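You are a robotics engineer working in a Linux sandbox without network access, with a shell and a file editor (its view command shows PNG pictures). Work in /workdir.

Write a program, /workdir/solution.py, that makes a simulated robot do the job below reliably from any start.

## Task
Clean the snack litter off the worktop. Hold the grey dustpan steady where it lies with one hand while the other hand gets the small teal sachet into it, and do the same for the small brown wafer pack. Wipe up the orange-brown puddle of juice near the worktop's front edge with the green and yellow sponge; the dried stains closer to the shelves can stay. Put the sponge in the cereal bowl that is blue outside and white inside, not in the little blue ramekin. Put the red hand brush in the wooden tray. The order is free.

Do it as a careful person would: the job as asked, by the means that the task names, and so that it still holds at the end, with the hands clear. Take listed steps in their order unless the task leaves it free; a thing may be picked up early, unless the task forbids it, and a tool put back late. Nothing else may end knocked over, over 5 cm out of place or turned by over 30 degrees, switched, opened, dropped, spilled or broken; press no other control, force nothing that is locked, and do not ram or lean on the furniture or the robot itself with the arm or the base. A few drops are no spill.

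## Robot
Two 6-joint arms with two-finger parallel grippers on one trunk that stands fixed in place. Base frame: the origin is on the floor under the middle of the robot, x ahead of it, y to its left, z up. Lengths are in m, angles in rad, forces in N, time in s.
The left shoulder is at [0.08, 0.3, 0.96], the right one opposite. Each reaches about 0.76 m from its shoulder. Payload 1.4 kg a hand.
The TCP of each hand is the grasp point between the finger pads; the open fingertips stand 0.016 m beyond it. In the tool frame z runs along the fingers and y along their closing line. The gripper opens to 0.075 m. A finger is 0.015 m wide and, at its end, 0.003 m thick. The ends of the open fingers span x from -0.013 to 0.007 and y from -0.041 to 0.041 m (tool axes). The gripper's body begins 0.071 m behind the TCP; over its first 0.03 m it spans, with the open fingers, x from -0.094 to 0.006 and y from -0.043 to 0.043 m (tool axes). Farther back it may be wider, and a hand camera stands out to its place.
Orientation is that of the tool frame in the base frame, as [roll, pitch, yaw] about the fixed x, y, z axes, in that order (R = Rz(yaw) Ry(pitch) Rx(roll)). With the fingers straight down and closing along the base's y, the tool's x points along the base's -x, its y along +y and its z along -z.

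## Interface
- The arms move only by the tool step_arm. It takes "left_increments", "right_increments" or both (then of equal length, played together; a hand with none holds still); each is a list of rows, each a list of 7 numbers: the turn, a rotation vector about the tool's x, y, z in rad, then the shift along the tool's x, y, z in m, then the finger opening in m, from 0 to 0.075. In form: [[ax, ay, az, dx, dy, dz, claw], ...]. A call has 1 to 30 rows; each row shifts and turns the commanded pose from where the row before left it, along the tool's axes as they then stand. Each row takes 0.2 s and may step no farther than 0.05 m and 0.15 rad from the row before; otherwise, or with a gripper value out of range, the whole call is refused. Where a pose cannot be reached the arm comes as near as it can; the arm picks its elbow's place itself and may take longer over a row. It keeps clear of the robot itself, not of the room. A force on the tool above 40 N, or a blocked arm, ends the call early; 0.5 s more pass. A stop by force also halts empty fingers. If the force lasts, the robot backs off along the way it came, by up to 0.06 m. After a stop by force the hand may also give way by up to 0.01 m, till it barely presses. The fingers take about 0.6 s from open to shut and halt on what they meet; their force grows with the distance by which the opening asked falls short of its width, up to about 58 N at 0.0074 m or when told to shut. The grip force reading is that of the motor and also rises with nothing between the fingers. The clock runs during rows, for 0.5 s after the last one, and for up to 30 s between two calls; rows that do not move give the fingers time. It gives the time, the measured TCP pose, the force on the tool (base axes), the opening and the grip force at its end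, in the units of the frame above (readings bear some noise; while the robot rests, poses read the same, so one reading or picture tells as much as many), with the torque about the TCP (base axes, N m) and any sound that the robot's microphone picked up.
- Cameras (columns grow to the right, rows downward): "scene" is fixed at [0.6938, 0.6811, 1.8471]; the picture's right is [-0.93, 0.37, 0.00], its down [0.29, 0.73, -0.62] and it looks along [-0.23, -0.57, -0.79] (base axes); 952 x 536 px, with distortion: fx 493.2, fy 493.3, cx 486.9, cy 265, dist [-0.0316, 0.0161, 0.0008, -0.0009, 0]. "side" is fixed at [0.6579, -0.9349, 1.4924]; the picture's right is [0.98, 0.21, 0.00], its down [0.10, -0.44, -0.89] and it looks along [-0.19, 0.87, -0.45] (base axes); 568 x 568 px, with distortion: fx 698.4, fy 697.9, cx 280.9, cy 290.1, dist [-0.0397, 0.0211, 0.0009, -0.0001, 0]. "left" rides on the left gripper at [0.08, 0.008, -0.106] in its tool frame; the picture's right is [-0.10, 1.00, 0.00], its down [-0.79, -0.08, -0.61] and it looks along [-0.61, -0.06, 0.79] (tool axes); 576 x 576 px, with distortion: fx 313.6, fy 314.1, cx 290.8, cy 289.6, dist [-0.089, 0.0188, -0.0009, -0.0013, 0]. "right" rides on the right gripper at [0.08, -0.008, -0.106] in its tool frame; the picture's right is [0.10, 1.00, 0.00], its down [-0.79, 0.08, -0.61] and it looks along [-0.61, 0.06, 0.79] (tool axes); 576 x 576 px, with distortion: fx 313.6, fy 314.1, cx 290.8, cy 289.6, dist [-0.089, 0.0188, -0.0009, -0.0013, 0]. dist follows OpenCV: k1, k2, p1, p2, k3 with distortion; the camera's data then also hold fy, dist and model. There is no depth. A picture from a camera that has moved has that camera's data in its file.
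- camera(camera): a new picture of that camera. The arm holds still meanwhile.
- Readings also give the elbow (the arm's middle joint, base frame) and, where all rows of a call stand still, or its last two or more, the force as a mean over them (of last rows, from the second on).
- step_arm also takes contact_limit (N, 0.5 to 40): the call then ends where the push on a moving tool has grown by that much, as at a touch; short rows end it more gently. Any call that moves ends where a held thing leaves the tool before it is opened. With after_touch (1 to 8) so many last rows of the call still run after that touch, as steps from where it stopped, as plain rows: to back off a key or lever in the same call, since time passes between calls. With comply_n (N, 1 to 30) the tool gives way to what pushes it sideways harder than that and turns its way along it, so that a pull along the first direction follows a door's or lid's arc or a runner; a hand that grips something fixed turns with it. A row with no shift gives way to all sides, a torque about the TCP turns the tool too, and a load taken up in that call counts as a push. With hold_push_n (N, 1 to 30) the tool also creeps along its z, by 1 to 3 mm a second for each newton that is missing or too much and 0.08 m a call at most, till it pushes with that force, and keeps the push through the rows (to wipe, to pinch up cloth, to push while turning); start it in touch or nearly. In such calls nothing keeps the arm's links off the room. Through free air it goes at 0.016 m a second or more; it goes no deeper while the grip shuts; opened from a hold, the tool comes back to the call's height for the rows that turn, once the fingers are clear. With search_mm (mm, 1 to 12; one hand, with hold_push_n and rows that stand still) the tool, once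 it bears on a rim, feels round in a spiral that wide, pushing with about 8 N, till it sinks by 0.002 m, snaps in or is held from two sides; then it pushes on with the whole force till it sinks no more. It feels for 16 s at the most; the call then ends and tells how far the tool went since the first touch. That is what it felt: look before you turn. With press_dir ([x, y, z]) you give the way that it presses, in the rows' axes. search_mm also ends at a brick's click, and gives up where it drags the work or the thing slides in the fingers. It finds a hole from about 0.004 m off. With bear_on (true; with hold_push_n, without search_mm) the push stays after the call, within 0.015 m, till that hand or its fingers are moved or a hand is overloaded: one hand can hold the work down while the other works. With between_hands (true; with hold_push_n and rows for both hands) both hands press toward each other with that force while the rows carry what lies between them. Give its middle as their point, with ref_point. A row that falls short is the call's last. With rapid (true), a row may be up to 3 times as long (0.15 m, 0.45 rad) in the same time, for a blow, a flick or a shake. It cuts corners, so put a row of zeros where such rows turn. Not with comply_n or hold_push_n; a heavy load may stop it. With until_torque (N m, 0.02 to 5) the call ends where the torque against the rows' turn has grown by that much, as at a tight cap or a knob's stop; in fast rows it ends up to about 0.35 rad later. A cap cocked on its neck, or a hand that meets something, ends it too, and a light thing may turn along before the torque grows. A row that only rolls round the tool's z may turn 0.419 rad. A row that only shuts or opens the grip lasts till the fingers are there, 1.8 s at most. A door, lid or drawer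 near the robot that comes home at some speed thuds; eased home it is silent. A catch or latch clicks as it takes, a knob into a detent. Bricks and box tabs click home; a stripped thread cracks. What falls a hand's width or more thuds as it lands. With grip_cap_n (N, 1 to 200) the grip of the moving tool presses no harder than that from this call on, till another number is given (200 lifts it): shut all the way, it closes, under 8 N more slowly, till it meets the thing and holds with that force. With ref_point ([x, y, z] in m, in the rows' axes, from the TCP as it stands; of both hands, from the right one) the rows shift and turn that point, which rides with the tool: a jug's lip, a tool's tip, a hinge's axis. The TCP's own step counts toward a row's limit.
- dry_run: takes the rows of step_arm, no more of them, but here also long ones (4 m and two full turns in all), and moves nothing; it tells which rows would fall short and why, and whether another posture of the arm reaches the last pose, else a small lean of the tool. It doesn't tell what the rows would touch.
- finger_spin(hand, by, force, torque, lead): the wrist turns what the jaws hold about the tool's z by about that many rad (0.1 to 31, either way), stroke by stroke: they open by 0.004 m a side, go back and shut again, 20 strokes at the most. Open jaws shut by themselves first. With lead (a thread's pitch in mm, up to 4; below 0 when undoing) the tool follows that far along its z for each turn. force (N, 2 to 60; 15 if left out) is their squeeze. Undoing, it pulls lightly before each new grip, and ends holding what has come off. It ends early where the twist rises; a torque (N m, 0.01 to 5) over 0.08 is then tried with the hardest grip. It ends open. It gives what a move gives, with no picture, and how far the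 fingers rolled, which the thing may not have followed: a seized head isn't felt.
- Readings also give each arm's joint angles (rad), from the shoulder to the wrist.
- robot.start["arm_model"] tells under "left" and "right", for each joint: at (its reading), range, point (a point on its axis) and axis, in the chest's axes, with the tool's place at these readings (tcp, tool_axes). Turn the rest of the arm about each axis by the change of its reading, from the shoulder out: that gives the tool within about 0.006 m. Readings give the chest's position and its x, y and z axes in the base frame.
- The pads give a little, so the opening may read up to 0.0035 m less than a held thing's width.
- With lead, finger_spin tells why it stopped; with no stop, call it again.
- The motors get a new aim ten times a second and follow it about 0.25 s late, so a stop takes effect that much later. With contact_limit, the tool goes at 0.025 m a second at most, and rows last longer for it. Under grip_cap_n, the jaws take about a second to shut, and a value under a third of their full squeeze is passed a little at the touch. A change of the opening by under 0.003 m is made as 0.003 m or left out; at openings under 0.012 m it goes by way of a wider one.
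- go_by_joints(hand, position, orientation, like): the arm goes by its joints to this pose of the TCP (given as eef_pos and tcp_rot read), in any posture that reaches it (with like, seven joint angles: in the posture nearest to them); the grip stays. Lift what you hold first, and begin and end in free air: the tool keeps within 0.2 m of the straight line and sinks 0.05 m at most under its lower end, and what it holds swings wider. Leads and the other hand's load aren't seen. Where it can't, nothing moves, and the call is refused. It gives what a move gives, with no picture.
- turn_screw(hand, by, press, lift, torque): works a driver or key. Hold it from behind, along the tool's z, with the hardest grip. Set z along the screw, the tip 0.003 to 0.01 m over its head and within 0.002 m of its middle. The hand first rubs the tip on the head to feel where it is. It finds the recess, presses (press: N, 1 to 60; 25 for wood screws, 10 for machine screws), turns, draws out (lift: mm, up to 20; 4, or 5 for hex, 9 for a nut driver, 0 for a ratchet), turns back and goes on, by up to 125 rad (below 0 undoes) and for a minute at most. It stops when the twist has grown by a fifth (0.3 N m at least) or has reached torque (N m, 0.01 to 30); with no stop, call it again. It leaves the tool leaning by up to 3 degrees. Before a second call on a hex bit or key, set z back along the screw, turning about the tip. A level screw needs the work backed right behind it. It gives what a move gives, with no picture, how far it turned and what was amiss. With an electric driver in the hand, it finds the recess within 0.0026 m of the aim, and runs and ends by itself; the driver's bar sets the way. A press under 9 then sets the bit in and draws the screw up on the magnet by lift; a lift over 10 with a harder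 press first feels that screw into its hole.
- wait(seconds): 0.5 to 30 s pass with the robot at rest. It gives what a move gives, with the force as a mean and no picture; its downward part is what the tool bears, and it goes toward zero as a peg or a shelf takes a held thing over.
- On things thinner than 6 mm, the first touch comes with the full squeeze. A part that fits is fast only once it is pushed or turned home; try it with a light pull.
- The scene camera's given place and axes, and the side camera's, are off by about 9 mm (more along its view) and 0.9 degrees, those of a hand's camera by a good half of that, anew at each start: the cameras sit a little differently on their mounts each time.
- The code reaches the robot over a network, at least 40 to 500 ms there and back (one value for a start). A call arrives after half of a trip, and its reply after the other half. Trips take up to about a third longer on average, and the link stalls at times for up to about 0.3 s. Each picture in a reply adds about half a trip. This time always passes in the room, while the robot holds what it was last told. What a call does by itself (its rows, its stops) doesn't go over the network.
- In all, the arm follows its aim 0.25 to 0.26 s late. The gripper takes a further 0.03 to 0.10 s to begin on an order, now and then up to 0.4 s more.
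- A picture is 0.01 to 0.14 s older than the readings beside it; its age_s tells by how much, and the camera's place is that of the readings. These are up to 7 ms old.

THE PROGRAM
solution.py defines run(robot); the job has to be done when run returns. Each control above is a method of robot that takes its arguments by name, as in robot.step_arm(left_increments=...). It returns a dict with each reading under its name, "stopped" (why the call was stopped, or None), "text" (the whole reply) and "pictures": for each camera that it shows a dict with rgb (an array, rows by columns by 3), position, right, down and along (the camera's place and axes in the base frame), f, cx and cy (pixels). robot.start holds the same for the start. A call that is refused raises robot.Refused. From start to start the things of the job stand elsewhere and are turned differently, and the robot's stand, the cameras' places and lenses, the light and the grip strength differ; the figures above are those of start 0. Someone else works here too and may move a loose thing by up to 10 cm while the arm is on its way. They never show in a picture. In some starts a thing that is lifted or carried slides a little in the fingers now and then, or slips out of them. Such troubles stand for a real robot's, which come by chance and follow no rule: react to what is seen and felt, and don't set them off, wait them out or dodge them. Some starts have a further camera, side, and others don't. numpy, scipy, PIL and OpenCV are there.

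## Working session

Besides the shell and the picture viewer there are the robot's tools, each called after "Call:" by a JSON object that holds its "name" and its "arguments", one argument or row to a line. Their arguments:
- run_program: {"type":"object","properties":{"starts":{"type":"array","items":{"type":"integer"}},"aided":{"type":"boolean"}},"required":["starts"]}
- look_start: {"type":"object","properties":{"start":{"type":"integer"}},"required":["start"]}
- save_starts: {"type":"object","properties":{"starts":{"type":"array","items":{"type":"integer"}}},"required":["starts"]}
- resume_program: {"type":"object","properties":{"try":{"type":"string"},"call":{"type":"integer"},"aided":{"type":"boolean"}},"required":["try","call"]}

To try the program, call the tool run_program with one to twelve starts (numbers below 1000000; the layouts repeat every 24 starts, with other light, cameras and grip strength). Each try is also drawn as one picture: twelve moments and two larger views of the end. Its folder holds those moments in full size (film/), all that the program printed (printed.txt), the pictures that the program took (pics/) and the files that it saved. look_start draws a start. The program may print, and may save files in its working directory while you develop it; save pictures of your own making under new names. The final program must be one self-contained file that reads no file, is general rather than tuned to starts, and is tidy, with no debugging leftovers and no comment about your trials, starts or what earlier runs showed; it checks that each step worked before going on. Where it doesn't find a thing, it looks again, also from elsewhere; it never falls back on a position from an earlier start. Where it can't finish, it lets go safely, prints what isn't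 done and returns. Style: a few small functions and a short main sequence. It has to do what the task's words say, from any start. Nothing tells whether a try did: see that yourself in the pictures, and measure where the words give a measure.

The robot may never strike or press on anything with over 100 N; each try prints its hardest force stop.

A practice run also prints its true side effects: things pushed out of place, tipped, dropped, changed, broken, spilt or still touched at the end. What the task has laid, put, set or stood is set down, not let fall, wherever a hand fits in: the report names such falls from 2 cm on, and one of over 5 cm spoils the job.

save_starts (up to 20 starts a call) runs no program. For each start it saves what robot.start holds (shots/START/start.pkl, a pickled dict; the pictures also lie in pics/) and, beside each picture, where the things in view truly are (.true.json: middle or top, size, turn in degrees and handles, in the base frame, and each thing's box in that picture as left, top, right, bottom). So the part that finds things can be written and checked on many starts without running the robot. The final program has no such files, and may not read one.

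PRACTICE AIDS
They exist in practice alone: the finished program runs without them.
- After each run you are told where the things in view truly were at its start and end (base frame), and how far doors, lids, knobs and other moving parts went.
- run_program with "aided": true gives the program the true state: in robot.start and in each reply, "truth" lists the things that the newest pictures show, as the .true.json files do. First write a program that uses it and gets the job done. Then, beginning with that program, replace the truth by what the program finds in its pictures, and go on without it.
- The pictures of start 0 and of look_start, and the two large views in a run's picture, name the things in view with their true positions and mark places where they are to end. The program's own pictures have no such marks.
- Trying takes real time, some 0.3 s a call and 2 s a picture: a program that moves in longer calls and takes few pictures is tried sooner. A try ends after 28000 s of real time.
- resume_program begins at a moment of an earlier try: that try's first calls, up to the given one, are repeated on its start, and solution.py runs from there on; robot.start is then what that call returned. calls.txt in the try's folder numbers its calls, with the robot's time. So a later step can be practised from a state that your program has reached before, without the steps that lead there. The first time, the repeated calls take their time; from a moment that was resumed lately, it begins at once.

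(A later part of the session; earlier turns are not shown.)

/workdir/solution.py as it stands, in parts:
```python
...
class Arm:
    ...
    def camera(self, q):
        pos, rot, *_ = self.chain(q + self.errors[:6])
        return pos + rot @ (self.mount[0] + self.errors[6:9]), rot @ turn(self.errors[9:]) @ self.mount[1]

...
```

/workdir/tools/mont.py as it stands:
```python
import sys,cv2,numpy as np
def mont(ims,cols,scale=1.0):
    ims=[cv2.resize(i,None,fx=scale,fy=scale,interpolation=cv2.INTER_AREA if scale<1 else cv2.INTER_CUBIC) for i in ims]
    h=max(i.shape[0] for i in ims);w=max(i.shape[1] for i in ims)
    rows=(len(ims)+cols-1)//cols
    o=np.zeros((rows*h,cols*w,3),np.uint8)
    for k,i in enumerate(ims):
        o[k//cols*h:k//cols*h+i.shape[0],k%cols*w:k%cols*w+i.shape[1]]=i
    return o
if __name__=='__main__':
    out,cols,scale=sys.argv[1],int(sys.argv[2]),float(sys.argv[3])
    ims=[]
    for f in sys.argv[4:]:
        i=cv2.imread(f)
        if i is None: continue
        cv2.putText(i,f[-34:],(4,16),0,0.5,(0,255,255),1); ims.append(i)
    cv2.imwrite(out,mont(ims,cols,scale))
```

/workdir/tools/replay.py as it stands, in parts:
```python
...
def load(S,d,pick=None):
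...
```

Call:
{"name": "run_program", "arguments": {
  "starts": [25,26,27,28,29,30]
}}

```text
start 25: the program ran to its end; ended at 536 s after 276 calls; force stops 0; side effects: none; picture: runs/014_start25/film.png
truly, at the start (base frame, m): dustpan middle [0.542, 0.05, 0.912], turned 0.0 degrees; mint sachet middle [0.544, 0.303, 0.913], turned -40.0 degrees; wafer pack middle [0.762, 0.218, 0.927], turned 119.0 degrees; sponge middle [0.404, 0.453, 0.896]; cereal bowl middle [0.693, 0.386, 0.914], turned -171.0 degrees; hand brush middle [0.479, -0.125, 0.919], turned 0.0 degrees; wooden tray middle [0.585, -0.33, 0.911], turned 0.0 degrees; flour scoop middle [0.48, -0.6, 0.901], turned -70.0 degrees; kitchen scale tare button middle [0.664, 0.535, 0.899], slid to -0.0 (shut 0.0, open 0.002)
truly, at the end (base frame, m): dustpan middle [0.545, 0.047, 0.912], turned 1.0 degrees; mint sachet middle [0.599, -0.005, 0.888]; wafer pack middle [0.762, 0.218, 0.927], turned 119.0 degrees; sponge middle [0.7, 0.388, 0.922], turned 1.0 degrees; cereal bowl middle [0.693, 0.386, 0.914], turned -171.0 degrees; hand brush middle [0.595, -0.333, 0.928], turned 1.0 degrees; wooden tray middle [0.585, -0.33, 0.911], turned 0.0 degrees; cracker bag middle [0.877, 0.252, 0.994], turned -90.0 degrees; chocolate chip jar middle [0.877, 0.18, 1.236], turned -90.0 degrees; cracker bag middle [0.903, 0.331, 0.989], turned -85.0 degrees; jar lid middle [0.898, 0.138, 1.044], turned -90.0 degrees; cracker bag middle [0.933, 0.254, 0.998], turned -88.0 degrees; peanut butter jar middle [0.898, 0.138, 0.99], turned -90.0 degrees; cracker basket middle [0.945, 0.293, 0.995], turned 2.0 degrees; kitchen scale tare button middle [0.664, 0.535, 0.899], slid to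 -0.0 (shut 0.0, open 0.002); wooden jar lid middle [0.877, 0.18, 1.288], turned -90.0 degrees
truly, parts that move: kitchen scale tare button slides from 0 (shut) to 2 (open) mm: -0 at the start, -0 to -0 on the way, -0 at the end; dial turns from 0 (shut) to 355 (open) degrees: 0 at the start, 0 to 0 on the way, 0 at the end; left pantry counter cupboard door turns from 0 (shut) to 94 (open) degrees: 0 at the start, 0 to 0 on the way, 0 at the end; middle pantry counter cupboard door turns from 0 (shut) to 94 (open) degrees: 0 at the start, 0 to 0 on the way, 0 at the end
95 see teal sachet MOVED [625, -17, 892] d [59, 11] y-83 q-0.32/0.31 LY
  FAIL 104 descend the left hand is held up on its way
  STOP 105 stopped in row 28 (left hand): the arm was blocked; the commanded pose is now t
  FAIL 244 descend the left arm was stopped (row 5 (row 5: joint 3 at its end (1 is at the
  FAIL 249 survey the left arm was stopped (row 10 (row 10: joint 3 at its end (1 is at th
  FAIL 252 survey the left arm was stopped (row 4 (row 4: joint 3 at its end (1 is at the 
  FAIL 255 survey the left arm was stopped (row 3 (row 3: joint 3 at its end (1 is at the 
  FAIL 258 survey the left arm was stopped (row 3 (row 3: joint 3 at its end (1 is at the

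start 26: the program ran to its end; ended at 378 s after 195 calls; force stops 0; side effects: none; picture: runs/014_start26/film.png
truly, at the start (base frame, m): dustpan middle [0.492, 0.0, 0.912], turned 0.0 degrees; mint sachet middle [0.482, 0.225, 0.913], turned -77.0 degrees; wafer pack middle [0.488, 0.173, 0.927], turned 21.0 degrees; sponge middle [0.368, 0.484, 0.896]; cereal bowl middle [0.614, 0.32, 0.914], turned -84.0 degrees; hand brush middle [0.596, -0.176, 0.919], turned -175.0 degrees; wooden tray middle [0.535, -0.38, 0.911], turned 0.0 degrees; flour scoop middle [0.43, -0.65, 0.901], turned -70.0 degrees; kitchen scale tare button middle [0.614, 0.485, 0.899], slid to -0.0 (shut 0.0, open 0.002)
truly, at the end (base frame, m): dustpan middle [0.492, -0.001, 0.912], turned 0.0 degrees; mint sachet middle [0.535, -0.054, 0.916]; wafer pack middle [0.496, -0.003, 0.929]; sponge middle [0.617, 0.322, 0.921]; cereal bowl middle [0.614, 0.32, 0.914], turned -84.0 degrees; hand brush middle [0.547, -0.381, 0.928], turned 122.0 degrees; wooden tray middle [0.535, -0.38, 0.911], turned 0.0 degrees; flour scoop middle [0.43, -0.65, 0.901], turned -70.0 degrees; kitchen scale tare button middle [0.614, 0.485, 0.899], slid to -0.0 (shut 0.0, open 0.002); ramekin middle [0.47, 0.71, 0.903], turned -90.0 degrees; jar lid middle [0.65, -0.63, 0.972], turned -90.0 degrees; popping corn jar middle [0.65, -0.63, 0.927], turned -90.0 degrees
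truly, parts that move: kitchen scale tare button slides from 0 (shut) to 2 (open) mm: -0 at the start, -0 to -0 on the way, -0 at the end; dial turns from 0 (shut) to 355 (open) degrees: 0 at the start, 0 to 0 on the way, 0 at the end

start 27: the program ran to its end; ended at 548 s after 291 calls; force stops 0; side effects: none; picture: runs/014_start27/film.png
truly, at the start (base frame, m): dustpan middle [0.504, -0.09, 0.912], turned -3.0 degrees; mint sachet middle [0.592, 0.133, 0.913], turned -158.0 degrees; wafer pack middle [0.669, 0.138, 0.927], turned 52.0 degrees; sponge middle [0.427, 0.41, 0.896]; cereal bowl middle [0.55, 0.24, 0.914], turned -90.0 degrees; hand brush middle [0.604, -0.278, 0.919], turned -173.0 degrees; wooden tray middle [0.535, -0.48, 0.911], turned 0.0 degrees; kitchen scale tare button middle [0.614, 0.385, 0.899], slid to -0.0 (shut 0.0, open 0.002); flour scoop middle [0.43, -0.75, 0.901], turned -70.0 degrees; ramekin middle [0.47, 0.61, 0.903], turned -90.0 degrees; kitchen scale middle [0.7, 0.44, 0.889], turned -90.0 degrees
truly, at the end (base frame, m): dustpan middle [0.503, -0.095, 0.912], turned -3.0 degrees; mint sachet middle [0.547, -0.152, 0.889]; wafer pack middle [0.5, -0.148, 0.929]; sponge middle [0.551, 0.242, 0.921], turned -6.0 degrees; cereal bowl middle [0.549, 0.245, 0.914], turned -89.0 degrees; hand brush middle [0.502, -0.519, 0.919], turned 144.0 degrees; wooden tray middle [0.535, -0.48, 0.911], turned 0.0 degrees; ramekin middle [0.47, 0.61, 0.903], turned -90.0 degrees; kitchen scale tare button middle [0.614, 0.385, 0.899], slid to -0.0 (shut 0.0, open 0.002); flour scoop middle [0.43, -0.75, 0.901], turned -70.0 degrees; ramekin middle [0.6, 0.62, 0.903], turned -90.0 degrees
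truly, parts that move: kitchen scale tare button slides from 0 (shut) to 2 (open) mm: -0 at the start, -0 to -0 on the way, -0 at the end; nut mill crank turns from 0 (shut) to 360 (open) degrees: 0 at the start, 0 to 0 on the way, 0 at the end; top right pantry counter drawer slides from 0 (shut) to 705 (open) mm: 0 at the start, 0 to 0 on the way, 0 at the end; dial turns from 0 (shut) to 355 (open) degrees: 0 at the start, 0 to 0 on the way, 0 at the end; middle pantry counter cupboard door turns from 0 (shut) to 94 (open) degrees: 0 at the start, 0 to 0 on the way, 0 at the end; left pantry counter cupboard door turns from 0 (shut) to 94 (open) degrees: 0 at the start, 0 to 0 on the way, 0 at the end
54 see hand brush MOVED [524, -535, 909] d [-8, -44] y140 q-0.22/-0.01 LY
95 see teal sachet MOVED [532, -200, 892] d [11, -36] y157 q-0.19/0.38 LY
  LOST 152 cereal bowl -0.45
  LOST 202 cereal bowl -0.34

start 28: the program ran to its end; ended at 904 s after 477 calls; force stops 0; side effects: hand brush was dropped, not set down; hand brush was let fall 6 cm into its place; picture: runs/014_start28/film.png
truly, at the start (base frame, m): dustpan middle [0.652, -0.005, 0.912], turned 3.0 degrees; mint sachet middle [0.56, 0.222, 0.913], turned 117.0 degrees; wafer pack middle [0.655, 0.198, 0.927], turned -137.0 degrees; sponge middle [0.536, 0.37, 0.896]; cereal bowl middle [0.687, 0.346, 0.914], turned 8.0 degrees; hand brush middle [0.479, -0.175, 0.919], turned 0.0 degrees; wooden tray middle [0.585, -0.38, 0.911], turned 0.0 degrees; flour scoop middle [0.48, -0.65, 0.901], turned -70.0 degrees
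truly, at the end (base frame, m): dustpan middle [0.655, 0.015, 0.912], turned 1.0 degrees; mint sachet middle [0.649, 0.062, 0.89]; wafer pack middle [0.72, 0.103, 0.892]; sponge middle [0.695, 0.351, 0.923], turned -157.0 degrees; cereal bowl middle [0.687, 0.346, 0.914], turned 8.0 degrees; hand brush middle [0.481, -0.184, 0.898], turned 6.0 degrees; wooden tray middle [0.585, -0.38, 0.911], turned 0.0 degrees; flour scoop middle [0.48, -0.65, 0.901], turned -70.0 degrees; ramekin middle [0.52, 0.71, 0.903], turned -90.0 degrees; kitchen scale tare button middle [0.664, 0.485, 0.899], slid to -0.0 (shut 0.0, open 0.002)
truly, parts that move: kitchen scale tare button slides from 0 (shut) to 2 (open) mm: -0 at the start, -0 to -0 on the way, -0 at the end; dial turns from 0 (shut) to 355 (open) degrees: 0 at the start, 0 to 0 on the way, 0 at the end
  FAIL 42 descend the right hand is held up on its way
  FAIL 100 descend the right hand is held up on its way
179 see teal sachet MOVED [668, 18, 892] d [-19, -22] y-179 q-0.43/0.30 LY
207 see wafer pack MOVED [734, 65, 895] d [46, 25] y132 q-0.34/0.08 LY
251 see sponge MOVED [751, 360, 911] d [37, 22] y-2 q0.29/0.50 LY
  FAIL 269 descend the right hand is held up on its way
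  FAIL 316 do_chore the teal sachet is not to be seen
  STOP 357 stopped in row 6 (right hand): the held thing left the tool; the commanded pose

start 29: the program ran to its end; ended at 365 s after 190 calls; force stops 0; side effects: none; picture: runs/014_start29/film.png
truly, at the start (base frame, m): dustpan middle [0.542, 0.0, 0.912], turned 0.0 degrees; mint sachet middle [0.575, 0.171, 0.913], turned -168.0 degrees; wafer pack middle [0.519, 0.226, 0.927], turned -174.0 degrees; sponge middle [0.479, 0.512, 0.896]; cereal bowl middle [0.683, 0.333, 0.914], turned -141.0 degrees; hand brush middle [0.479, -0.175, 0.919], turned 0.0 degrees; wooden tray middle [0.585, -0.38, 0.911], turned 0.0 degrees; flour scoop middle [0.48, -0.65, 0.901], turned -70.0 degrees; kitchen scale tare button middle [0.664, 0.485, 0.899], slid to -0.0 (shut 0.0, open 0.002)
truly, at the end (base frame, m): dustpan middle [0.543, 0.001, 0.912], turned -1.0 degrees; mint sachet middle [0.561, -0.063, 0.916]; wafer pack middle [0.631, -0.05, 0.891]; sponge middle [0.689, 0.336, 0.921], turned -16.0 degrees; cereal bowl middle [0.683, 0.333, 0.914], turned -141.0 degrees; hand brush middle [0.584, -0.391, 0.928], turned 0.0 degrees; wooden tray middle [0.585, -0.38, 0.911], turned 0.0 degrees; flour scoop middle [0.48, -0.65, 0.901], turned -70.0 degrees; kitchen scale tare button middle [0.664, 0.485, 0.899], slid to -0.0 (shut 0.0, open 0.002); ramekin middle [0.52, 0.71, 0.903], turned -90.0 degrees
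truly, parts that move: kitchen scale tare button slides from 0 (shut) to 2 (open) mm: -0 at the start, -0 to -0 on the way, -0 at the end; dial turns from 0 (shut) to 355 (open) degrees: 0 at the start, 0 to 0 on the way, 0 at the end
92 see wafer pack MOVED [621, -58, 895] d [68, 7] y-71 q-0.35/0.25 LY

start 30: the program ran to its end; ended at 362 s after 192 calls; force stops 0; side effects: sponge was laid on the spill, not wiped over it; picture: runs/014_start30/film.png
truly, at the start (base frame, m): dustpan middle [0.542, 0.05, 0.912], turned 0.0 degrees; mint sachet middle [0.504, 0.239, 0.913], turned -66.0 degrees; wafer pack middle [0.586, 0.228, 0.927], turned 138.0 degrees; sponge middle [0.418, 0.432, 0.896]; cereal bowl middle [0.712, 0.342, 0.914], turned -178.0 degrees; hand brush middle [0.479, -0.125, 0.919], turned 0.0 degrees; wooden tray middle [0.585, -0.33, 0.911], turned 0.0 degrees; flour scoop middle [0.48, -0.6, 0.901], turned -70.0 degrees
truly, at the end (base frame, m): dustpan middle [0.543, 0.048, 0.912], turned 1.0 degrees; mint sachet middle [0.591, -0.01, 0.917]; wafer pack middle [0.586, 0.228, 0.927], turned 138.0 degrees; sponge middle [0.418, 0.432, 0.896], turned -140.0 degrees; cereal bowl middle [0.712, 0.342, 0.914], turned -178.0 degrees; hand brush middle [0.479, -0.13, 0.919], turned 0.0 degrees; wooden tray middle [0.585, -0.33, 0.911], turned 0.0 degrees; fruit chew pouch middle [0.864, -0.134, 0.988], turned -93.0 degrees; fruit chew pouch middle [0.891, -0.081, 0.99], turned -93.0 degrees; almond butter jar middle [0.899, 0.057, 0.99], turned -87.0 degrees; fruit chew pouch middle [0.91, -0.087, 0.978], turned -93.0 degrees; fruit chew pouch middle [0.886, -0.16, 0.981], turned -93.0 degrees; jar lid middle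 [0.899, 0.057, 1.045], turned -87.0 degrees; peanut butter jar middle [0.898, 0.138, 0.99], turned -90.0 degrees; fruit chew pouch middle [0.931, -0.058, 0.984], turned -93.0 degrees; fruit chew pouch middle [0.927, -0.118, 0.992], turned -93.0 degrees
truly, parts that move: kitchen scale tare button slides from 0 (shut) to 2 (open) mm: -0 at the start, -0 to -0 on the way, -0 at the end; dial turns from 0 (shut) to 355 (open) degrees: 0 at the start, 0 to 0 on the way, 0 at the end
  FAIL 44 descend the right hand is held up on its way
  FAIL 98 descend the right hand is held up on its way
  FAIL 158 descend the left arm was stopped (row 1 (row 1: the arm would meet the other ar
  FAIL 166 survey the left arm was stopped (row 2 (row 2: the arm would meet the other arm
  FAIL 169 survey the left arm was stopped (row 2 (row 2: the arm would meet the other arm
  FAIL 172 survey the left arm was stopped (row 2 (row 2: the arm would meet the other arm
  FAIL 175 survey the left arm was stopped (row 2 (row 2: the arm would meet the other arm
  FAIL 178 survey the left arm was stopped (row 2 (row 2: the arm would meet the other arm
```

```bash
cd /workdir; for s in 25 30; do echo == $s; grep -v ' look \|juice\|Starting over' runs/014_start$s/trace.txt | cut -c1-330 | awk '{ if ($0 ~ /FAIL|STOP/) print; else print substr($0,1,105)}' | head -34; done
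```

```text
== 25
26 survey  tray[580, -349] stpan[547, 32] brush[482, -141]  bowl[712, 366] mekin[548, 744] ponge[421, 439
30 see hand brush  [482, -140, 919] d [0, 1] y0 q0.50/0.51 
38 down [507, -141, 50] r p30 h-2 l0 err [0, 1, 3] aim [1, 0, -2] F [-1.0, 0.0, 0.0]
39 grip r (40,) 36 37.0
42 see wooden tray  [580, -350, 911] d [0, 0] y-0 q0.51/0.51 
51 down [605, -349, 67] r p30 h-1 l0 err [2, 0, 5] aim [9, 0, 14] F [-9.0, 1.0, -5.0]
57 see hand brush  [581, -351, 931] d [1, -2] y0 q0.45/0.48 
57 done hand brush t 21.8
61 see dustpan  [547, 32, 912] d [0, 0] y-0 q0.16/0.16 
68 down [418, 34, 51] r p60 h-1 l0 err [0, 0, -1] aim [1, -1, -5] F [0.0, 2.0, 2.0]
69 grip r (15,) 22 10.6
73 see teal sachet  [553, 288, 913] d [0, 4] y-133 q0.44/0.53 
80 down [553, 288, 30] l p50 h-3 l0 err [-1, 0, -2] aim [2, -1, 4] F [-1.0, -0.0, -0.0]
81 grip l (4,) 3 5.5
89 down [566, -27, 33] l p50 h-78 l0 err [-2, 1, -2] aim [1, -1, 10] F [5.0, -1.0, -0.0]
95 see teal sachet MOVED [625, -17, 892] d [59, 11] y-83 q-0.32/0.31 LY
95 done teal sachet t 182.3
99 see wafer pack  [771, 195, 927] d [1, 2] y-6 q0.25/0.34 
  FAIL 104 descend the left hand is held up on its way
  STOP 105 stopped in row 28 (left hand): the arm was blocked; the commanded pose is now the measured one
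134 survey  tray[580, -350] stpan[547, 32] brush[581, -351]  bowl[711, 366] mekin[549, 746] ponge[420, 44
138 see dustpan  [547, 32, 912] d [0, 0] y-0 q0.15/0.15 
145 down [418, 34, 51] r p60 h-1 l0 err [0, 0, 0] aim [1, -3, -10] F [-0.0, 1.0, 1.0]
146 grip r (15,) 22 15.5
150 see wafer pack  [772, 193, 927] d [1, -2] y-2 q0.28/0.33 
185 survey  tray[580, -350] stpan[547, 32] brush[581, -351]  bowl[711, 366] mekin[547, 749] ponge[419, 44
189 see sponge  [421, 441, 896] d [1, 1] y-0 q0.87/0.91 
193 down [421, 441, 23] l p40 h-30 l0 err [0, 0, 0] aim [-1, -2, -5] F [-0.0, 2.0, 1.0]
194 grip l (12,) 42 8.3
204 down [457, 281, 23] l p40 h-30 l-0 err [2, 0, -1] aim [-8, -1, -5] F [3.0, -0.0, 2.0]
210 see cereal bowl  [714, 367, 912] d [2, 0] y-0 q0.67/0.69 
218 down [711, 367, 61] l p60 h-0 l-0 err [0, 0, 0] aim [0, -3, -4] F [-2.0, -1.0, 1.0]
224 see sponge  [718, 363, 932] d [5, -4] y0 q0.35/0.38 
224 done sponge t 451.1
== 30
26 survey  tray[595, -341] stpan[556, 40] brush[496, -133]  bowl[739, 332] mekin[550, 753] ponge[440, 425
30 see hand brush  [495, -131, 919] d [0, 2] y-0 q0.46/0.48 
37 down [520, -132, 50] r p30 h-1 l0 err [-1, 0, 0] aim [0, 0, -3] F [-4.0, -3.0, -0.0]
38 grip r (40,) 36 37.4
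41 see wooden tray  [595, -341, 911] d [0, 0] y-0 q0.47/0.47 
  FAIL 44 descend the right hand is held up on its way
54 down [520, -132, 52] r p30 h-1 l0 err [0, -1, 1] aim [8, 3, 8] F [-3.0, -2.0, -3.0]
83 survey  tray[595, -341] stpan[556, 40] brush[494, -138]  bowl[739, 332] mekin[549, 753] ponge[438, 426
87 see hand brush  [494, -138, 919] d [0, 0] y-0 q0.46/0.47 
90 down [519, -138, 50] r p30 h-1 l0 err [0, 0, 1] aim [0, 0, 0] F [2.0, 2.0, 2.0]
91 grip r (40,) 36 36.8
94 see wooden tray  [595, -341, 911] d [0, 0] y-0 q0.48/0.48 
  FAIL 98 descend the right hand is held up on its way
107 down [519, -138, 53] r p30 h-1 l-0 err [2, 1, 6] aim [2, 1, -1] F [-2.0, -2.0, 2.0]
136 survey  tray[595, -341] stpan[556, 40] brush[494, -138]  bowl[739, 332] mekin[546, 753] ponge[438, 42
140 see dustpan  [558, 41, 912] d [2, 1] y-0 q0.14/0.16 
144 down [428, 43, 51] r p60 h-1 l0 err [0, 0, 0] aim [0, -2, -7] F [-1.0, 0.0, 2.0]
145 grip r (15,) 22 11.3
149 see teal sachet  [519, 230, 913] d [0, 0] y1 q0.47/0.47 
153 down [519, 230, 30] l p55 h-73 l0 err [1, 0, 0] aim [0, -2, -5] F [4.0, 2.0, 2.0]
154 grip l (4,) 3 4.8
  FAIL 158 descend the left arm was stopped (row 1 (row 1: the arm would meet the other arm; short by 0.005 m and 0.017 rad))
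  FAIL 166 survey the left arm was stopped (row 2 (row 2: the arm would meet the other arm; short by 0.006 m and 0.0 rad))
  FAIL 169 survey the left arm was stopped (row 2 (row 2: the arm would meet the other arm; short by 0.006 m and 0.0 rad))
  FAIL 172 survey the left arm was stopped (row 2 (row 2: the arm would meet the other arm; short by 0.007 m and 0.0 rad))
  FAIL 175 survey the left arm was stopped (row 2 (row 2: the arm would meet the other arm; short by 0.006 m and 0.0 rad))
  FAIL 178 survey the left arm was stopped (row 2 (row 2: the arm would meet the other arm; short by 0.007 m and 0.0 rad))
  FAIL 181 survey the left arm was stopped (row 2 (row 2: the arm would meet the other arm; short by 0.006 m and 0.0 rad))
  FAIL 184 survey the left arm was stopped (row 2 (row 2: the arm would meet the other arm; short by 0.006 m and 0.0 rad))
  FAIL 187 survey the left arm was stopped (row 2 (row 2: the arm would meet the other arm; short by 0.006 m and 0.0 rad))
  FAIL 190 survey the left arm was stopped (row 2 (row 2: the arm would meet the other arm; short by 0.007 m and 0.0 rad))
  Not done: the hand brush into the wooden tray
  Not done: the wafer pack into the dustpan
  Not done: the teal sachet into the dustpan
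```

```bash
cd /workdir && cat > tools/calls.py <<'E'
import sys,pickle;sys.path[:0]=['/workdir']
import numpy as np,types,main as S
from scipy.spatial.transform import Rotation as Rot
d=sys.argv[1];start,log=pickle.load(open(d+'/log.pkl','rb'))
np.set_printoptions(precision=2,suppress=True,linewidth=200)
for i in range(int(sys.argv[2])-1,int(sys.argv[3])):
    n,k,r=log[i]
    if n!='step_arm': print(i+1,n,k);continue
    s='left' if 'left_increments' in k else 'right';rows=np.array(k[s+'_increments'])
    R=Rot.from_euler('xyz',r[s+'_tcp_rot']).as_matrix();z=R[:,2]
    print(i+1,s[0],len(rows),f"t{r['time_s']:.0f}",np.round(1000*np.array(r[s+'_eef_pos'])).astype(int),f"p{np.degrees(np.arccos(-z[2])):.0f}h{np.degrees(np.arctan2(z[1],z[0])):.0f}",'q',np.array(r[s+'_joint angles'])[S.JOINTS],'F',np.round(r[s+'_ft_force']),'o',round(1000*r[s+'_opening'],1),str(r['stopped'] or '')[:50],*[f'{a}:{str(b)[:150]}' for a,b in r.items() if 'reach' in a or 'sound' in a or 'short' in a])
E
python3 tools/calls.py runs/014_start25 99 107; echo; python3 tools/calls.py runs/014_start25 241 252; echo;  python3 tools/calls.py runs/014_start30 38 46; echo; python3 tools/calls.py runs/014_start30 155 166; python3 -c "
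import pickle;s,l=pickle.load(open('runs/014_start30/log.pkl','rb'));print(s['arm_model']['left']['range']);print(l[157][2]['text'][:700])"
```

```text
99 camera {'camera': 'left'}
100 l 30 t197 [728 218 907] p53h-27 q [ 0.05  1.29  0.29  0.68  1.24 -0.16] F [-3. -0.  2.] o 55.2 
101 l 16 t201 [ 756  218 1032] p70h-23 q [ 0.05  1.21  0.18  0.55  1.24 -0.15] F [ 1. -1.  1.] o 55.2 
102 l 6 t203 [768 217 978] p68h-24 q [ 0.05  1.33  0.14  0.5   1.23 -0.17] F [ 4. -1.  3.] o 55.2 
103 l 2 t204 [767 220 972] p68h-24 q [ 0.04  1.33  0.14  0.52  1.22 -0.18] F [ 7. -1.  4.] o 55.2 
104 l 2 t205 [761 221 941] p63h-25 q [ 0.04  1.37  0.13  0.56  1.22 -0.18] F [19.  0.  4.] o 55.2 
105 l 28 t212 [ 560  360 1071] p35h-13 q [-0.17  0.91  0.14  1.52  1.35 -0.2 ] F [2. 2. 4.] o 55.2 stopped in row 28 (left hand): the arm was blocked
106 r 10 t214 [413  52 933] p60h4 q [0.97 0.41 1.79 0.12 2.32 0.64] F [ 0.  1. -1.] o 60.0 
107 r 5 t216 [414  49 962] p59h3 q [0.97 0.38 1.71 0.25 2.32 0.64] F [ 1.  0. -3.] o 60.0 

241 l 2 t490 [767 219 973] p68h-26 q [ 0.04  1.3   0.21  0.48  1.19 -0.2 ] F [-1.  0. -3.] o 54.0 
242 l 2 t491 [765 214 992] p69h-27 q [ 0.04  1.27  0.21  0.48  1.18 -0.19] F [ 0. -0.  3.] o 54.0 
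243 l 2 t492 [764 214 962] p67h-27 q [ 0.04  1.35  0.14  0.52  1.18 -0.19] F [ 2. -0. -1.] o 54.0 
244 l 8 t494 [762 215 920] p63h-28 q [ 0.04  1.41  0.13  0.53  1.18 -0.19] F [27. -0.  7.] o 54.0  left hand out of reach, approached as far as the arm can:row 5 (row 5: joint 3 at its end (1 is at the shoulder); short by 0.008 m and 0.0 rad)
245 l 30 t496 [752 216 948] p63h-28 q [ 0.04  1.35  0.13  0.61  1.18 -0.19] F [28. -0. 10.] o 54.0  left hand out of reach, approached as far as the arm can:row 9 (row 9: joint 3 at its end (1 is at the shoulder); short by 0.007 m and 0.017 rad)
246 r 10 t499 [414  50 932] p60h4 q [0.97 0.41 1.81 0.1  2.33 0.62] F [-2. -1.  1.] o 60.0 
247 r 5 t501 [413  47 961] p59h3 q [0.97 0.37 1.72 0.25 2.33 0.62] F [-0. -0. -2.] o 60.0 
248 r 26 t507 [ 311 -396 1101] p30h4 q [-0.46 -0.18  1.53  1.34  1.32 -0.43] F [-3.  4. -6.] o 60.0 
249 l 30 t509 [ 740  216 1030] p67h-27 q [ 0.04  1.21  0.13  0.67  1.18 -0.17] F [13. -0.  4.] o 54.0  left hand out of reach, approached as far as the arm can:row 10 (row 10: joint 3 at its end (1 is at the shoulder); short by 0.02 m and 0.017 rad)
250 l 24 t511 [ 731  218 1034] p65h-27 q [ 0.04  1.19  0.13  0.72  1.19 -0.17] F [12. -0.  2.] o 54.0  left hand out of reach, approached as far as the arm can:row 4 (row 4: joint 3 at its end (1 is at the shoulder); short by 0.013 m and 0.017 rad)
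251 r 1 t511 [ 311 -397 1101] p30h4 q [-0.46 -0.18  1.52  1.34  1.32 -0.43] F [-1.  2. -3.] o 60.0 
252 l 25 t513 [ 724  222 1043] p64h-26 q [ 0.04  1.16  0.13  0.76  1.2  -0.17] F [21.  0. 10.] o 54.0  left hand out of reach, approached as far as the arm can:row 4 (row 4: joint 3 at its end (1 is at the shoulder); short by 0.012 m and 0.017 rad)

38 r 6 t85 [ 514 -126  930] p30h-2 q [0.41 0.56 1.34 0.76 1.79 0.37] F [-1. -1.  0.] o 35.7 
39 r 4 t86 [ 507 -129  950] p28h-4 q [0.41 0.56 1.24 0.9  1.79 0.37] F [-6. -3. -5.] o 35.7 
40 r 15 t90 [ 556 -341 1058] p46h29 q [-0.2   0.46  1.08  0.93  1.08 -0.51] F [ 4. -1.  0.] o 35.7 
41 camera {'camera': 'right'}
42 r 5 t92 [ 597 -320 1006] p32h25 q [-0.08  0.94  0.38  1.32  1.3  -0.51] F [ 4. -2.  0.] o 35.7 
43 r 3 t93 [ 601 -320  972] p29h27 q [-0.08  1.    0.39  1.31  1.31 -0.52] F [-1.  1. -1.] o 35.7 
44 r 2 t94 [ 601 -319  952] p29h28 q [-0.08  0.95  0.57  1.19  1.31 -0.52] F [ 6. -1. -3.] o 35.7 
45 l 1 t95 [ 285  402 1094] p22h-1 q [-0.47 -0.16  1.51  1.45  1.39 -0.44] F [5. 1. 4.] o 75.0 
46 r 12 t98 [ 507 -128  997] p27h-3 q [0.41 0.6  0.99 1.11 1.78 0.36] F [-4. -1. -5.] o 35.7 

155 l 4 t316 [501 234 918] p52h-77 q [-0.09  0.58  1.45  0.94  0.67 -1.24] F [ 1. -0. -3.] o 2.8 
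156 l 22 t321 [ 586   -5 1094] p64h-65 q [ 0.39  0.81  0.57  0.79  0.92 -0.59] F [ 8. -2.  3.] o 2.8 
157 l 14 t325 [590  -8 949] p52h-73 q [ 0.39  1.04  0.57  0.84  0.92 -0.62] F [-7.  3. -2.] o 2.8 
158 l 2 t325 [590  -8 949] p52h-73 q [ 0.39  1.04  0.57  0.84  0.92 -0.62] F [-6.  3. -2.] o 2.8  left hand out of reach, approached as far as the arm can:row 1 (row 1: the arm would meet the other arm; short by 0.005 m and 0.017 rad)
159 l 24 t326 [590  -8 951] p52h-73 q [ 0.39  1.05  0.55  0.86  0.92 -0.62] F [-7.  3. -2.] o 2.8  left hand out of reach, approached as far as the arm can:row 2 (row 2: the arm would meet the other arm; short by 0.014 m and 0.0 rad)
160 l 10 t329 [589  -9 947] p52h-74 q [ 0.4   1.06  0.54  0.87  0.92 -0.62] F [-6.  3. -1.] o 54.9 
161 l 5 t330 [589  -9 947] p52h-74 q [ 0.4   1.06  0.54  0.87  0.92 -0.62] F [-4.  2. -1.] o 54.9  left hand out of reach, approached as far as the arm can:row 1 (row 1: the arm would meet the other arm; short by 0.003 m and 0.0 rad)
162 l 30 t331 [589  -9 947] p52h-74 q [ 0.4   1.06  0.54  0.87  0.92 -0.62] F [-4.  2. -2.] o 54.9  left hand out of reach, approached as far as the arm can:row 2 (row 2: the arm would meet the other arm; short by 0.007 m and 0.0 rad)
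163 r 10 t334 [420  43 929] p60h-1 q [0.97 0.45 1.75 0.18 2.38 0.63] F [ 0. -0.  0.] o 60.1 
164 r 5 t335 [420  43 929] p60h-1 q [0.97 0.45 1.75 0.18 2.38 0.63] F [-1. -0.  1.] o 60.1  right hand out of reach, approached as far as the arm can:row 1 (row 1: the arm would meet the other arm; short by 0.004 m and 0.0 rad)
165 r 28 t336 [420  43 929] p60h-1 q [0.97 0.45 1.75 0.18 2.38 0.63] F [-1.  0.  1.] o 60.1  right hand out of reach, approached as far as the arm can:row 1 (row 1: the arm would meet the other arm; short by 0.008 m and 0.0 rad)
166 l 30 t337 [589  -9 947] p52h-74 q [ 0.4   1.06  0.54  0.87  0.92 -0.62] F [-3.  2. -1.] o 54.9  left hand out of reach, approached as far as the arm can:row 2 (row 2: the arm would meet the other arm; short by 0.006 m and 0.0 rad)
[[-2.58309, 3.01942], [-1.53589, 2.05949], [0.0, 0.0], [0.03491, 3.05433], [-1.53589, 1.53589], [0.03491, 3.10669], [-2.05949, 2.05949]]
time_s: 325.4
left_eef_pos: [0.5901, -0.0081, 0.9487]
left_tcp_rot: [-3.117, 0.908, 1.902]
left_ft_force: [-6.5, 3.1, -1.7]
left_ft_torque: [-0.02, -0.03, 0.04]
left_opening: 0.0028
left_finger_force: 4.1
left_joint angles: [0.394, 1.04, 0.0, 0.572, 0.841, 0.922, -0.616]
left_elbow: [0.2891, 0.2051, 1.0941]
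left hand out of reach, approached as far as the arm can: row 1 (row 1: the arm would meet the other arm; short by 0.005 m and 0.017 rad)
right_eef_pos: [0.4211, 0.0446, 0.9306]
right_tcp_rot: [-3.128, 1.058, 3.14]
right_ft_force: [0.0, -0.7, 1.3]
right_ft_torque: [0.07, -0.01, 0.01]
right_opening: 0.022
right_finger_force: 10.7
right_joint angles: [0.97, 0.452, 0.0, 1.742, 0.175, 2.384, 
```

```bash
cd /workdir && for s in 28 27; do echo == $s; grep -v ' look \|juice\|Starting over\|done\|survey' runs/014_start$s/trace.txt | cut -c1-100 | sed 's/ err/ e/; s/ aim/ a/; s/\.0//g; s/, /,/g' | head -62; done; python3 - <<'E'
import pickle,numpy as np
from scipy.spatial.transform import Rotation as Rot
s,l=pickle.load(open('/workdir/runs/014_start30/log.pkl','rb'))
for i in (41,42,43):
    n,k,r=l[i];R=Rot.from_euler('xyz',r['right_tcp_rot']).as_matrix();rows=np.array(k['right_increments']);print(i+1,(R@rows[:,3:6].sum(0)*1000).round(),np.degrees(rows[:,:3].sum(0)).round(1))
E
```

```text
== 28
30 see hand brush  [493,-185,919] d [0,0] y0 q0.49/0.49 
34 down [518,-185,50] r p30 h-1 l0 e [-1,0,0] a [-1,-1,-6] F [4,2,2]
35 grip r (40,) 36 33.9
38 see wooden tray  [593,-396,911] d [1,-4] y0 q0.47/0.48 
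  FAIL 42 descend the right hand is held up on its way
51 down [517,-185,52] r p30 h-1 l-0 e [0,0,-1] a [8,2,6] F [2,1,0]
84 see hand brush  [493,-184,919] d [0,1] y-0 q0.47/0.48 
92 down [518,-185,50] r p30 h-1 l0 e [0,0,-2] a [1,0,-4] F [-2,-2,0]
93 grip r (40,) 36 33.6
96 see wooden tray  [593,-397,911] d [0,0] y-0 q0.47/0.47 
  FAIL 100 descend the right hand is held up on its way
110 down [517,-185,50] r p30 h-1 l-0 e [2,0,3] a [7,3,1] F [-5,-1,-1]
143 see dustpan  [669,-20,912] d [0,0] y0 q0.16/0.16 
152 down [539,-23,51] r p60 h1 l0 e [0,0,-1] a [1,0,-7] F [-1,-0,1]
153 grip r (15,) 22 12.9
157 see teal sachet  [584,203,913] d [9,1] y-24 q-02/0.15 
164 down [584,203,48] l p60 h-18 l0 e [1,1,-1] a [-1,1,-6] F [-1,-1,3]
165 grip l (4,) 2 6.6
173 down [688,41,52] l p60 h-33 l-0 e [-1,-1,0] a [1,5,11] F [8,-3,0]
179 see teal sachet MOVED [668,18,892] d [-19,-22] y-179 q-0.43/0.30 LY
183 see wafer pack  [675,182,927] d [-1,-3] y0 q0.40/0.50 
190 down [675,182,70] l p65 h23 l0 e [-1,0,0] a [0,3,-8] F [-3,1,2]
191 grip l (4,) 2 5.2
201 down [687,41,75] l p65 h-37 l-0 e [1,0,2] a [2,4,-4] F [-2,0,1]
207 see wafer pack MOVED [734,65,895] d [46,25] y132 q-0.34/08 LY
214 see sponge  [556,361,896] d [1,0] y-0 q0.90/0.92 
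222 down [556,361,23] l p40 h68 l0 e [0,0,0] a [0,4,-4] F [-1,-0,1]
223 grip l (12,) 42 7.7
231 down [459,237,23] l p40 h52 l-0 e [1,0,1] a [-2,5,-7] F [-2,1,2]
237 see cereal bowl  [714,338,912] d [1,1] y0 q0.66/0.66 
245 down [712,337,62] l p60 h23 l-0 e [-1,0,-1] a [1,6,-4] F [-6,1,-1]
251 see sponge MOVED [751,360,911] d [37,22] y-2 q0.29/0.50 LY
255 see hand brush  [492,-185,919] d [0,0] y0 q0.49/0.49 
261 down [517,-185,50] r p30 h-1 l0 e [0,1,0] a [1,0,-8] F [0,1,2]
262 grip r (40,) 36 33.5
265 see wooden tray  [593,-397,911] d [0,0] y-0 q0.46/0.46 
  FAIL 269 descend the right hand is held up on its way
278 down [517,-184,52] r p30 h-0 l0 e [0,-2,2] a [10,2,6] F [-2,-0,-1]
311 see dustpan  [669,-20,912] d [0,0] y0 q0.15/0.15 
315 down [539,-23,51] r p60 h1 l0 e [1,1,0] a [2,0,-10] F [1,1,1]
316 grip r (15,) 22 11.2
  FAIL 316 do_chore the teal sachet is not to be seen
350 see hand brush  [506,-169,897] d [0,0] y0 q0.35/0.35 LY
354 down [461,-145,21] r p40 h-1 l0 e [0,0,0] a [2,0,-7] F [0,0,1]
355 grip r (40,) 22 33.3
  STOP 357 stopped in row 6 (right hand): the held thing left the tool; the commanded pose is now th
  FAIL 357 do_chore the right arm was stopped (stopped in row 6 (right hand): the held thing left th
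  FAIL 362 descend the right hand is held up on its way
395 see dustpan MOVED [674,6,912] d [5,27] y-1 q0.12/0.24 
403 down [545,6,51] r p60 h0 l0 e [1,0,-2] a [0,0,-1] F [0,1,-0]
404 grip r (15,) 22 9.2
  FAIL 404 do_chore the teal sachet is not to be seen
438 see dustpan  [674,6,912] d [0,0] y-0 q0.24/0.24 
446 down [545,6,51] r p60 h0 l0 e [0,0,-1] a [-2,0,-9] F [0,0,0]
447 grip r (15,) 22 14.4
  FAIL 447 do_chore the teal sachet is not to be seen
== 27
30 see hand brush  [604,-292,919] d [-1,0] y0 q0.62/0.62 
36 down [579,-294,50] r p30 h4 l0 e [0,0,-1] a [0,-2,6] F [7,-0,2]
37 grip r (40,) 36 35
40 see wooden tray  [532,-491,911] d [0,0] y0 q0.64/0.64 
48 down [512,-475,63] r p30 h-41 l0 e [-1,0,1] a [4,-2,12] F [2,-1,-2]
54 see hand brush MOVED [524,-535,909] d [-8,-44] y140 q-0.22/-01 LY
58 see dustpan  [507,-102,912] d [0,0] y-0 q0.37/0.37 
67 down [378,-91,51] r p60 h-5 l0 e [-1,-1,-2] a [0,-2,2] F [1,1,-1]
68 grip r (15,) 22 15.9
72 see teal sachet  [597,120,913] d [-3,0] y-6 q0.33/0.36 
79 down [597,120,48] l p60 h-8 l10 e [5,-3,9] a [-16,11,-37] F [3,-2,5]
80 grip l (4,) 3 6.2
89 down [520,-169,62] l p62 h-83 l10 e [-1,1,0] a [-1,-1,12] F [-5,4,-2]
95 see teal sachet MOVED [532,-200,892] d [11,-36] y157 q-0.19/0.38 LY
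99 see wafer pack  [683,123,927] d [2,1] y5 q0.41/0.43 
108 down [683,123,70] l p70 h27 l0 e [0,-1,-1] a [0,-1,-6] F [2,-1,1]
109 grip l (4,) 2 4.6
120 down [501,-162,74] l p70 h-93 l0 e [1,0,2] a [2,-2,1] F [-12,7,-2]
126 see wafer pack  [489,-175,930] d [-13,-13] y-5 q-0.25/0.17 
133 see sponge  [444,403,896] d [-1,2] y0 q0.90/0.92 
140 down [444,403,23] l p30 h-36 l0 e [0,0,-1] a [0,-2,-5] F [-4,-0,1]
141 grip l (12,) 43 7.6
146 down [405,138,22] l p30 h-36 l-0 e [1,0,1] a [0,1,-5] F [1,0,3]
  LOST 152 cereal bowl -0.45
157 down [444,403,24] l p30 h-36 l-0 e [0,0,0] a [-1,0,-6] F [-0,0,2]
191 see sponge  [444,402,896] d [1,0] y-0 q0.90/0.91 
198 down [444,402,23] l p30 h-36 l0 e [1,0,0] a [-1,-1,-4] F [2,1,1]
199 grip l (12,) 43 7.4
  LOST 202 cereal bowl -0.34
206 down [445,402,25] l p30 h-35 l0 e [1,1,1] a [-1,0,-5] F [-1,-1,2]
240 see sponge  [444,400,896] d [1,0] y-1 q0.91/0.93 
247 down [444,400,23] l p30 h-37 l0 e [-2,0,-2] a [1,-1,1] F [-0,-0,0]
248 grip l (12,) 43 6.8
251 see cereal bowl  [566,231,912] d [1,-4] y21 q-0.25/-08 
257 down [565,230,45] l p30 h-7 l-0 e [1,0,0] a [1,0,-6] F [-0,0,2]
263 see sponge  [565,229,918] d [-2,-2] y-1 q0.85/0.87 
42 [ 32.  14. -71.] [ 2.4 16.2 -0.8]
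43 [  4.  -1. -29.] [-1.2  2.   0.2]
44 [1. 2. 3.] [ 0.6 -1.7 -0.7]
```

```bash
cd /workdir && cat > tools/redo.py <<'E'
"""writes a solution.py that replays logged step calls first..last of a try, in chunks, with pictures in between"""
import sys,pickle
d,a,b,chunk=sys.argv[1],*map(int,sys.argv[2:5]);s,log=pickle.load(open(d+'/log.pkl','rb'))
calls=[k for n,k,r in log[a-1:b] if n=='step_arm']
open('/workdir/solution.py','w').write(f'''
import cv2,numpy as np
CALLS={calls!r}
def run(robot):
    n=0
    def snap(side,r):
        nonlocal n
        p=robot.camera(camera=side);cv2.imwrite(f"s{{n:02d}}.jpg",p["pictures"][side]["rgb"][:400,:,::-1]);n+=1
        open("t.txt","a").write(f"{{n-1}} {{r.get(side+'_eef_pos')}} o{{r.get(side+'_opening')}} "+str([(t["name"][:5],t["centre"]) for t in p.get("truth",[]) if t["name"][:5] in ("mint ","wafer","hand ")])+"\\n")
    side="left" if "left_increments" in CALLS[0] else "right"
    snap(side,robot.start)
    for k in CALLS:
        rows=k[side+"_increments"]
        for i in range(0,len(rows),{chunk}):
            snap(side,robot.step_arm(**{{**k,side+"_increments":rows[i:i+{chunk}]}}))
''')
E
python3 tools/calls.py runs/014_start25 86 95; grep -n 'down\|MOVED' runs/014_start29/trace.txt | cut -c1-90 | sed -n 4,9p; python3 tools/redo.py runs/014_start25 90 92 4
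```

```text
86 l 8 t171 [573  -8 902] p48h-78 q [ 0.41  1.03  0.73  0.8   0.92 -0.75] F [ 7. -4.  2.] o 3.3 
87 l 2 t172 [569  -7 903] p48h-78 q [ 0.41  1.01  0.77  0.79  0.92 -0.75] F [ 7. -3.  0.] o 3.3 
88 l 2 t173 [568  -5 906] p48h-79 q [ 0.41  1.01  0.75  0.82  0.92 -0.76] F [-4.  1. -2.] o 3.3 
89 l 2 t174 [567  -6 906] p48h-78 q [ 0.41  0.99  0.8   0.78  0.92 -0.75] F [ 5. -1. -0.] o 3.3 
90 l 10 t177 [567  -6 906] p48h-78 q [ 0.41  0.99  0.8   0.78  0.92 -0.75] F [ 0. -1.  0.] o 55.2 
91 l 5 t179 [570  -8 962] p49h-77 q [ 0.41  1.04  0.49  1.01  0.92 -0.75] F [-8.  3. -2.] o 55.2 
92 l 6 t181 [523  46 998] p47h-62 q [ 0.39  0.54  1.22  0.69  1.08 -0.5 ] F [ 5. -2.  0.] o 55.2 
93 camera {'camera': 'left'}
94 l 4 t182 [ 545   56 1022] p49h-77 q [ 0.31  0.81  0.65  1.15  0.86 -0.85] F [ 3. -2.  3.] o 55.2 
95 camera {'camera': 'left'}
19:77 down [509, 217, 48] l p60 h6 l0 err [0, 0, -1] aim [-1, 1, -5] F [2.0, -1.0, 2.0]
21:86 down [553, -65, 52] l p60 h-84 l0 err [0, 0, 0] aim [1, -2, 10] F [7.0, -4.0, 1.0]
23:92 see wafer pack MOVED [621, -58, 895] d [68, 7] y-71 q-0.35/0.25 LY
27:100 down [565, 166, 48] l p60 h9 l0 err [-1, 0, 0] aim [0, 3, -8] F [-0.0, -0.0, 2.0]
29:111 down [554, -64, 53] l p60 h-81 l-0 err [-1, 0, 3] aim [2, -1, 4] F [-5.0, 2.0, -1.0
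35:132 down [470, 508, 23] l p40 h0 l0 err [0, 0, 0] aim [1, 0, -7] F [-0.0, 1.0, 2.0]
```

Call:
{"name": "resume_program", "arguments": {
  "try": "014_start25",
  "call": 89,
  "aided": true
}}

```text
start 25: the program ran to its end; ended at 184 s after 15 calls; force stops 0; side effects: dustpan is still touched; sponge was laid on the spill, not wiped over it; picture: runs/015_start25/film.png
truly, at the start (base frame, m): dustpan middle [0.542, 0.05, 0.912], turned 0.0 degrees; mint sachet middle [0.544, 0.303, 0.913], turned -40.0 degrees; wafer pack middle [0.762, 0.218, 0.927], turned 119.0 degrees; sponge middle [0.404, 0.453, 0.896]; cereal bowl middle [0.693, 0.386, 0.914], turned -171.0 degrees; hand brush middle [0.479, -0.125, 0.919], turned 0.0 degrees; wooden tray middle [0.585, -0.33, 0.911], turned 0.0 degrees; flour scoop middle [0.48, -0.6, 0.901], turned -70.0 degrees; kitchen scale tare button middle [0.664, 0.535, 0.899], slid to -0.0 (shut 0.0, open 0.002)
truly, at the end (base frame, m): dustpan middle [0.543, 0.048, 0.912], turned 1.0 degrees; mint sachet middle [0.599, -0.005, 0.888]; wafer pack middle [0.762, 0.218, 0.927], turned 119.0 degrees; sponge middle [0.404, 0.453, 0.896], turned -28.0 degrees; cereal bowl middle [0.693, 0.386, 0.914], turned -171.0 degrees; hand brush middle [0.595, -0.333, 0.928], turned 1.0 degrees; wooden tray middle [0.585, -0.33, 0.911], turned 0.0 degrees; jar lid middle [0.899, 0.057, 1.045], turned -87.0 degrees; almond butter jar middle [0.899, 0.057, 0.99], turned -87.0 degrees; fruit chew pouch middle [0.864, -0.134, 0.988], turned -93.0 degrees; jar lid middle [0.898, 0.138, 1.044], turned -90.0 degrees; peanut butter jar middle [0.898, 0.138, 0.99], turned -90.0 degrees; fruit chew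 pouch middle [0.891, -0.081, 0.99], turned -93.0 degrees; fruit chew pouch middle [0.91, -0.087, 0.978], turned -93.0 degrees; chopped peanut jar middle [0.878, 0.047, 1.236], turned -90.0 degrees; cracker bag middle [0.877, 0.252, 0.994], turned -90.0 degrees
truly, parts that move: kitchen scale tare button slides from 0 (shut) to 2 (open) mm: -0 at the start, -0 to -0 on the way, -0 at the end; top right pantry counter drawer slides from 0 (shut) to 705 (open) mm: 0 at the start, 0 to 0 on the way, 0 at the end; dial turns from 0 (shut) to 355 (open) degrees: 0 at the start, 0 to 0 on the way, 0 at the end; second right pantry counter drawer slides from 0 (shut) to 705 (open) mm: 0 at the start, 0 to 0 on the way, 0 at the end
```

```bash
cd /workdir && cut -c1-110 runs/015_start25/t.txt; python3 tools/mont.py view/a.png 4 0.62 runs/015_start25/s0*.jpg
```

```text
0 [0.5673, -0.0063, 0.9066] o0.0033 [('mint ', [0.564, -0.01, 0.914]), ('wafer', [0.762, 0.218, 0.927]), ('han
1 [0.5675, -0.0056, 0.9059] o0.0261 [('mint ', [0.569, -0.01, 0.913]), ('wafer', [0.762, 0.218, 0.927]), ('han
2 [0.5674, -0.0057, 0.9059] o0.045 [('mint ', [0.573, -0.009, 0.912]), ('wafer', [0.762, 0.218, 0.927]), ('han
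3 [0.5675, -0.0055, 0.9059] o0.0552 [('mint ', [0.578, -0.009, 0.911]), ('wafer', [0.762, 0.218, 0.927]), ('ha
4 [0.5702, -0.0091, 0.9594] o0.0552 [('mint ', [0.599, -0.005, 0.888]), ('wafer', [0.762, 0.218, 0.927]), ('ha
5 [0.569, -0.0083, 0.9596] o0.0552 [('mint ', [0.599, -0.005, 0.888]), ('wafer', [0.762, 0.218, 0.927]), ('han
6 [0.5507, 0.0178, 1.0027] o0.0552 [('mint ', [0.599, -0.005, 0.888]), ('wafer', [0.762, 0.218, 0.927]), ('han
7 [0.5276, 0.0451, 1.0084] o0.0552 [('mint ', [0.599, -0.005, 0.888]), ('wafer', [0.762, 0.218, 0.927]), ('han
```

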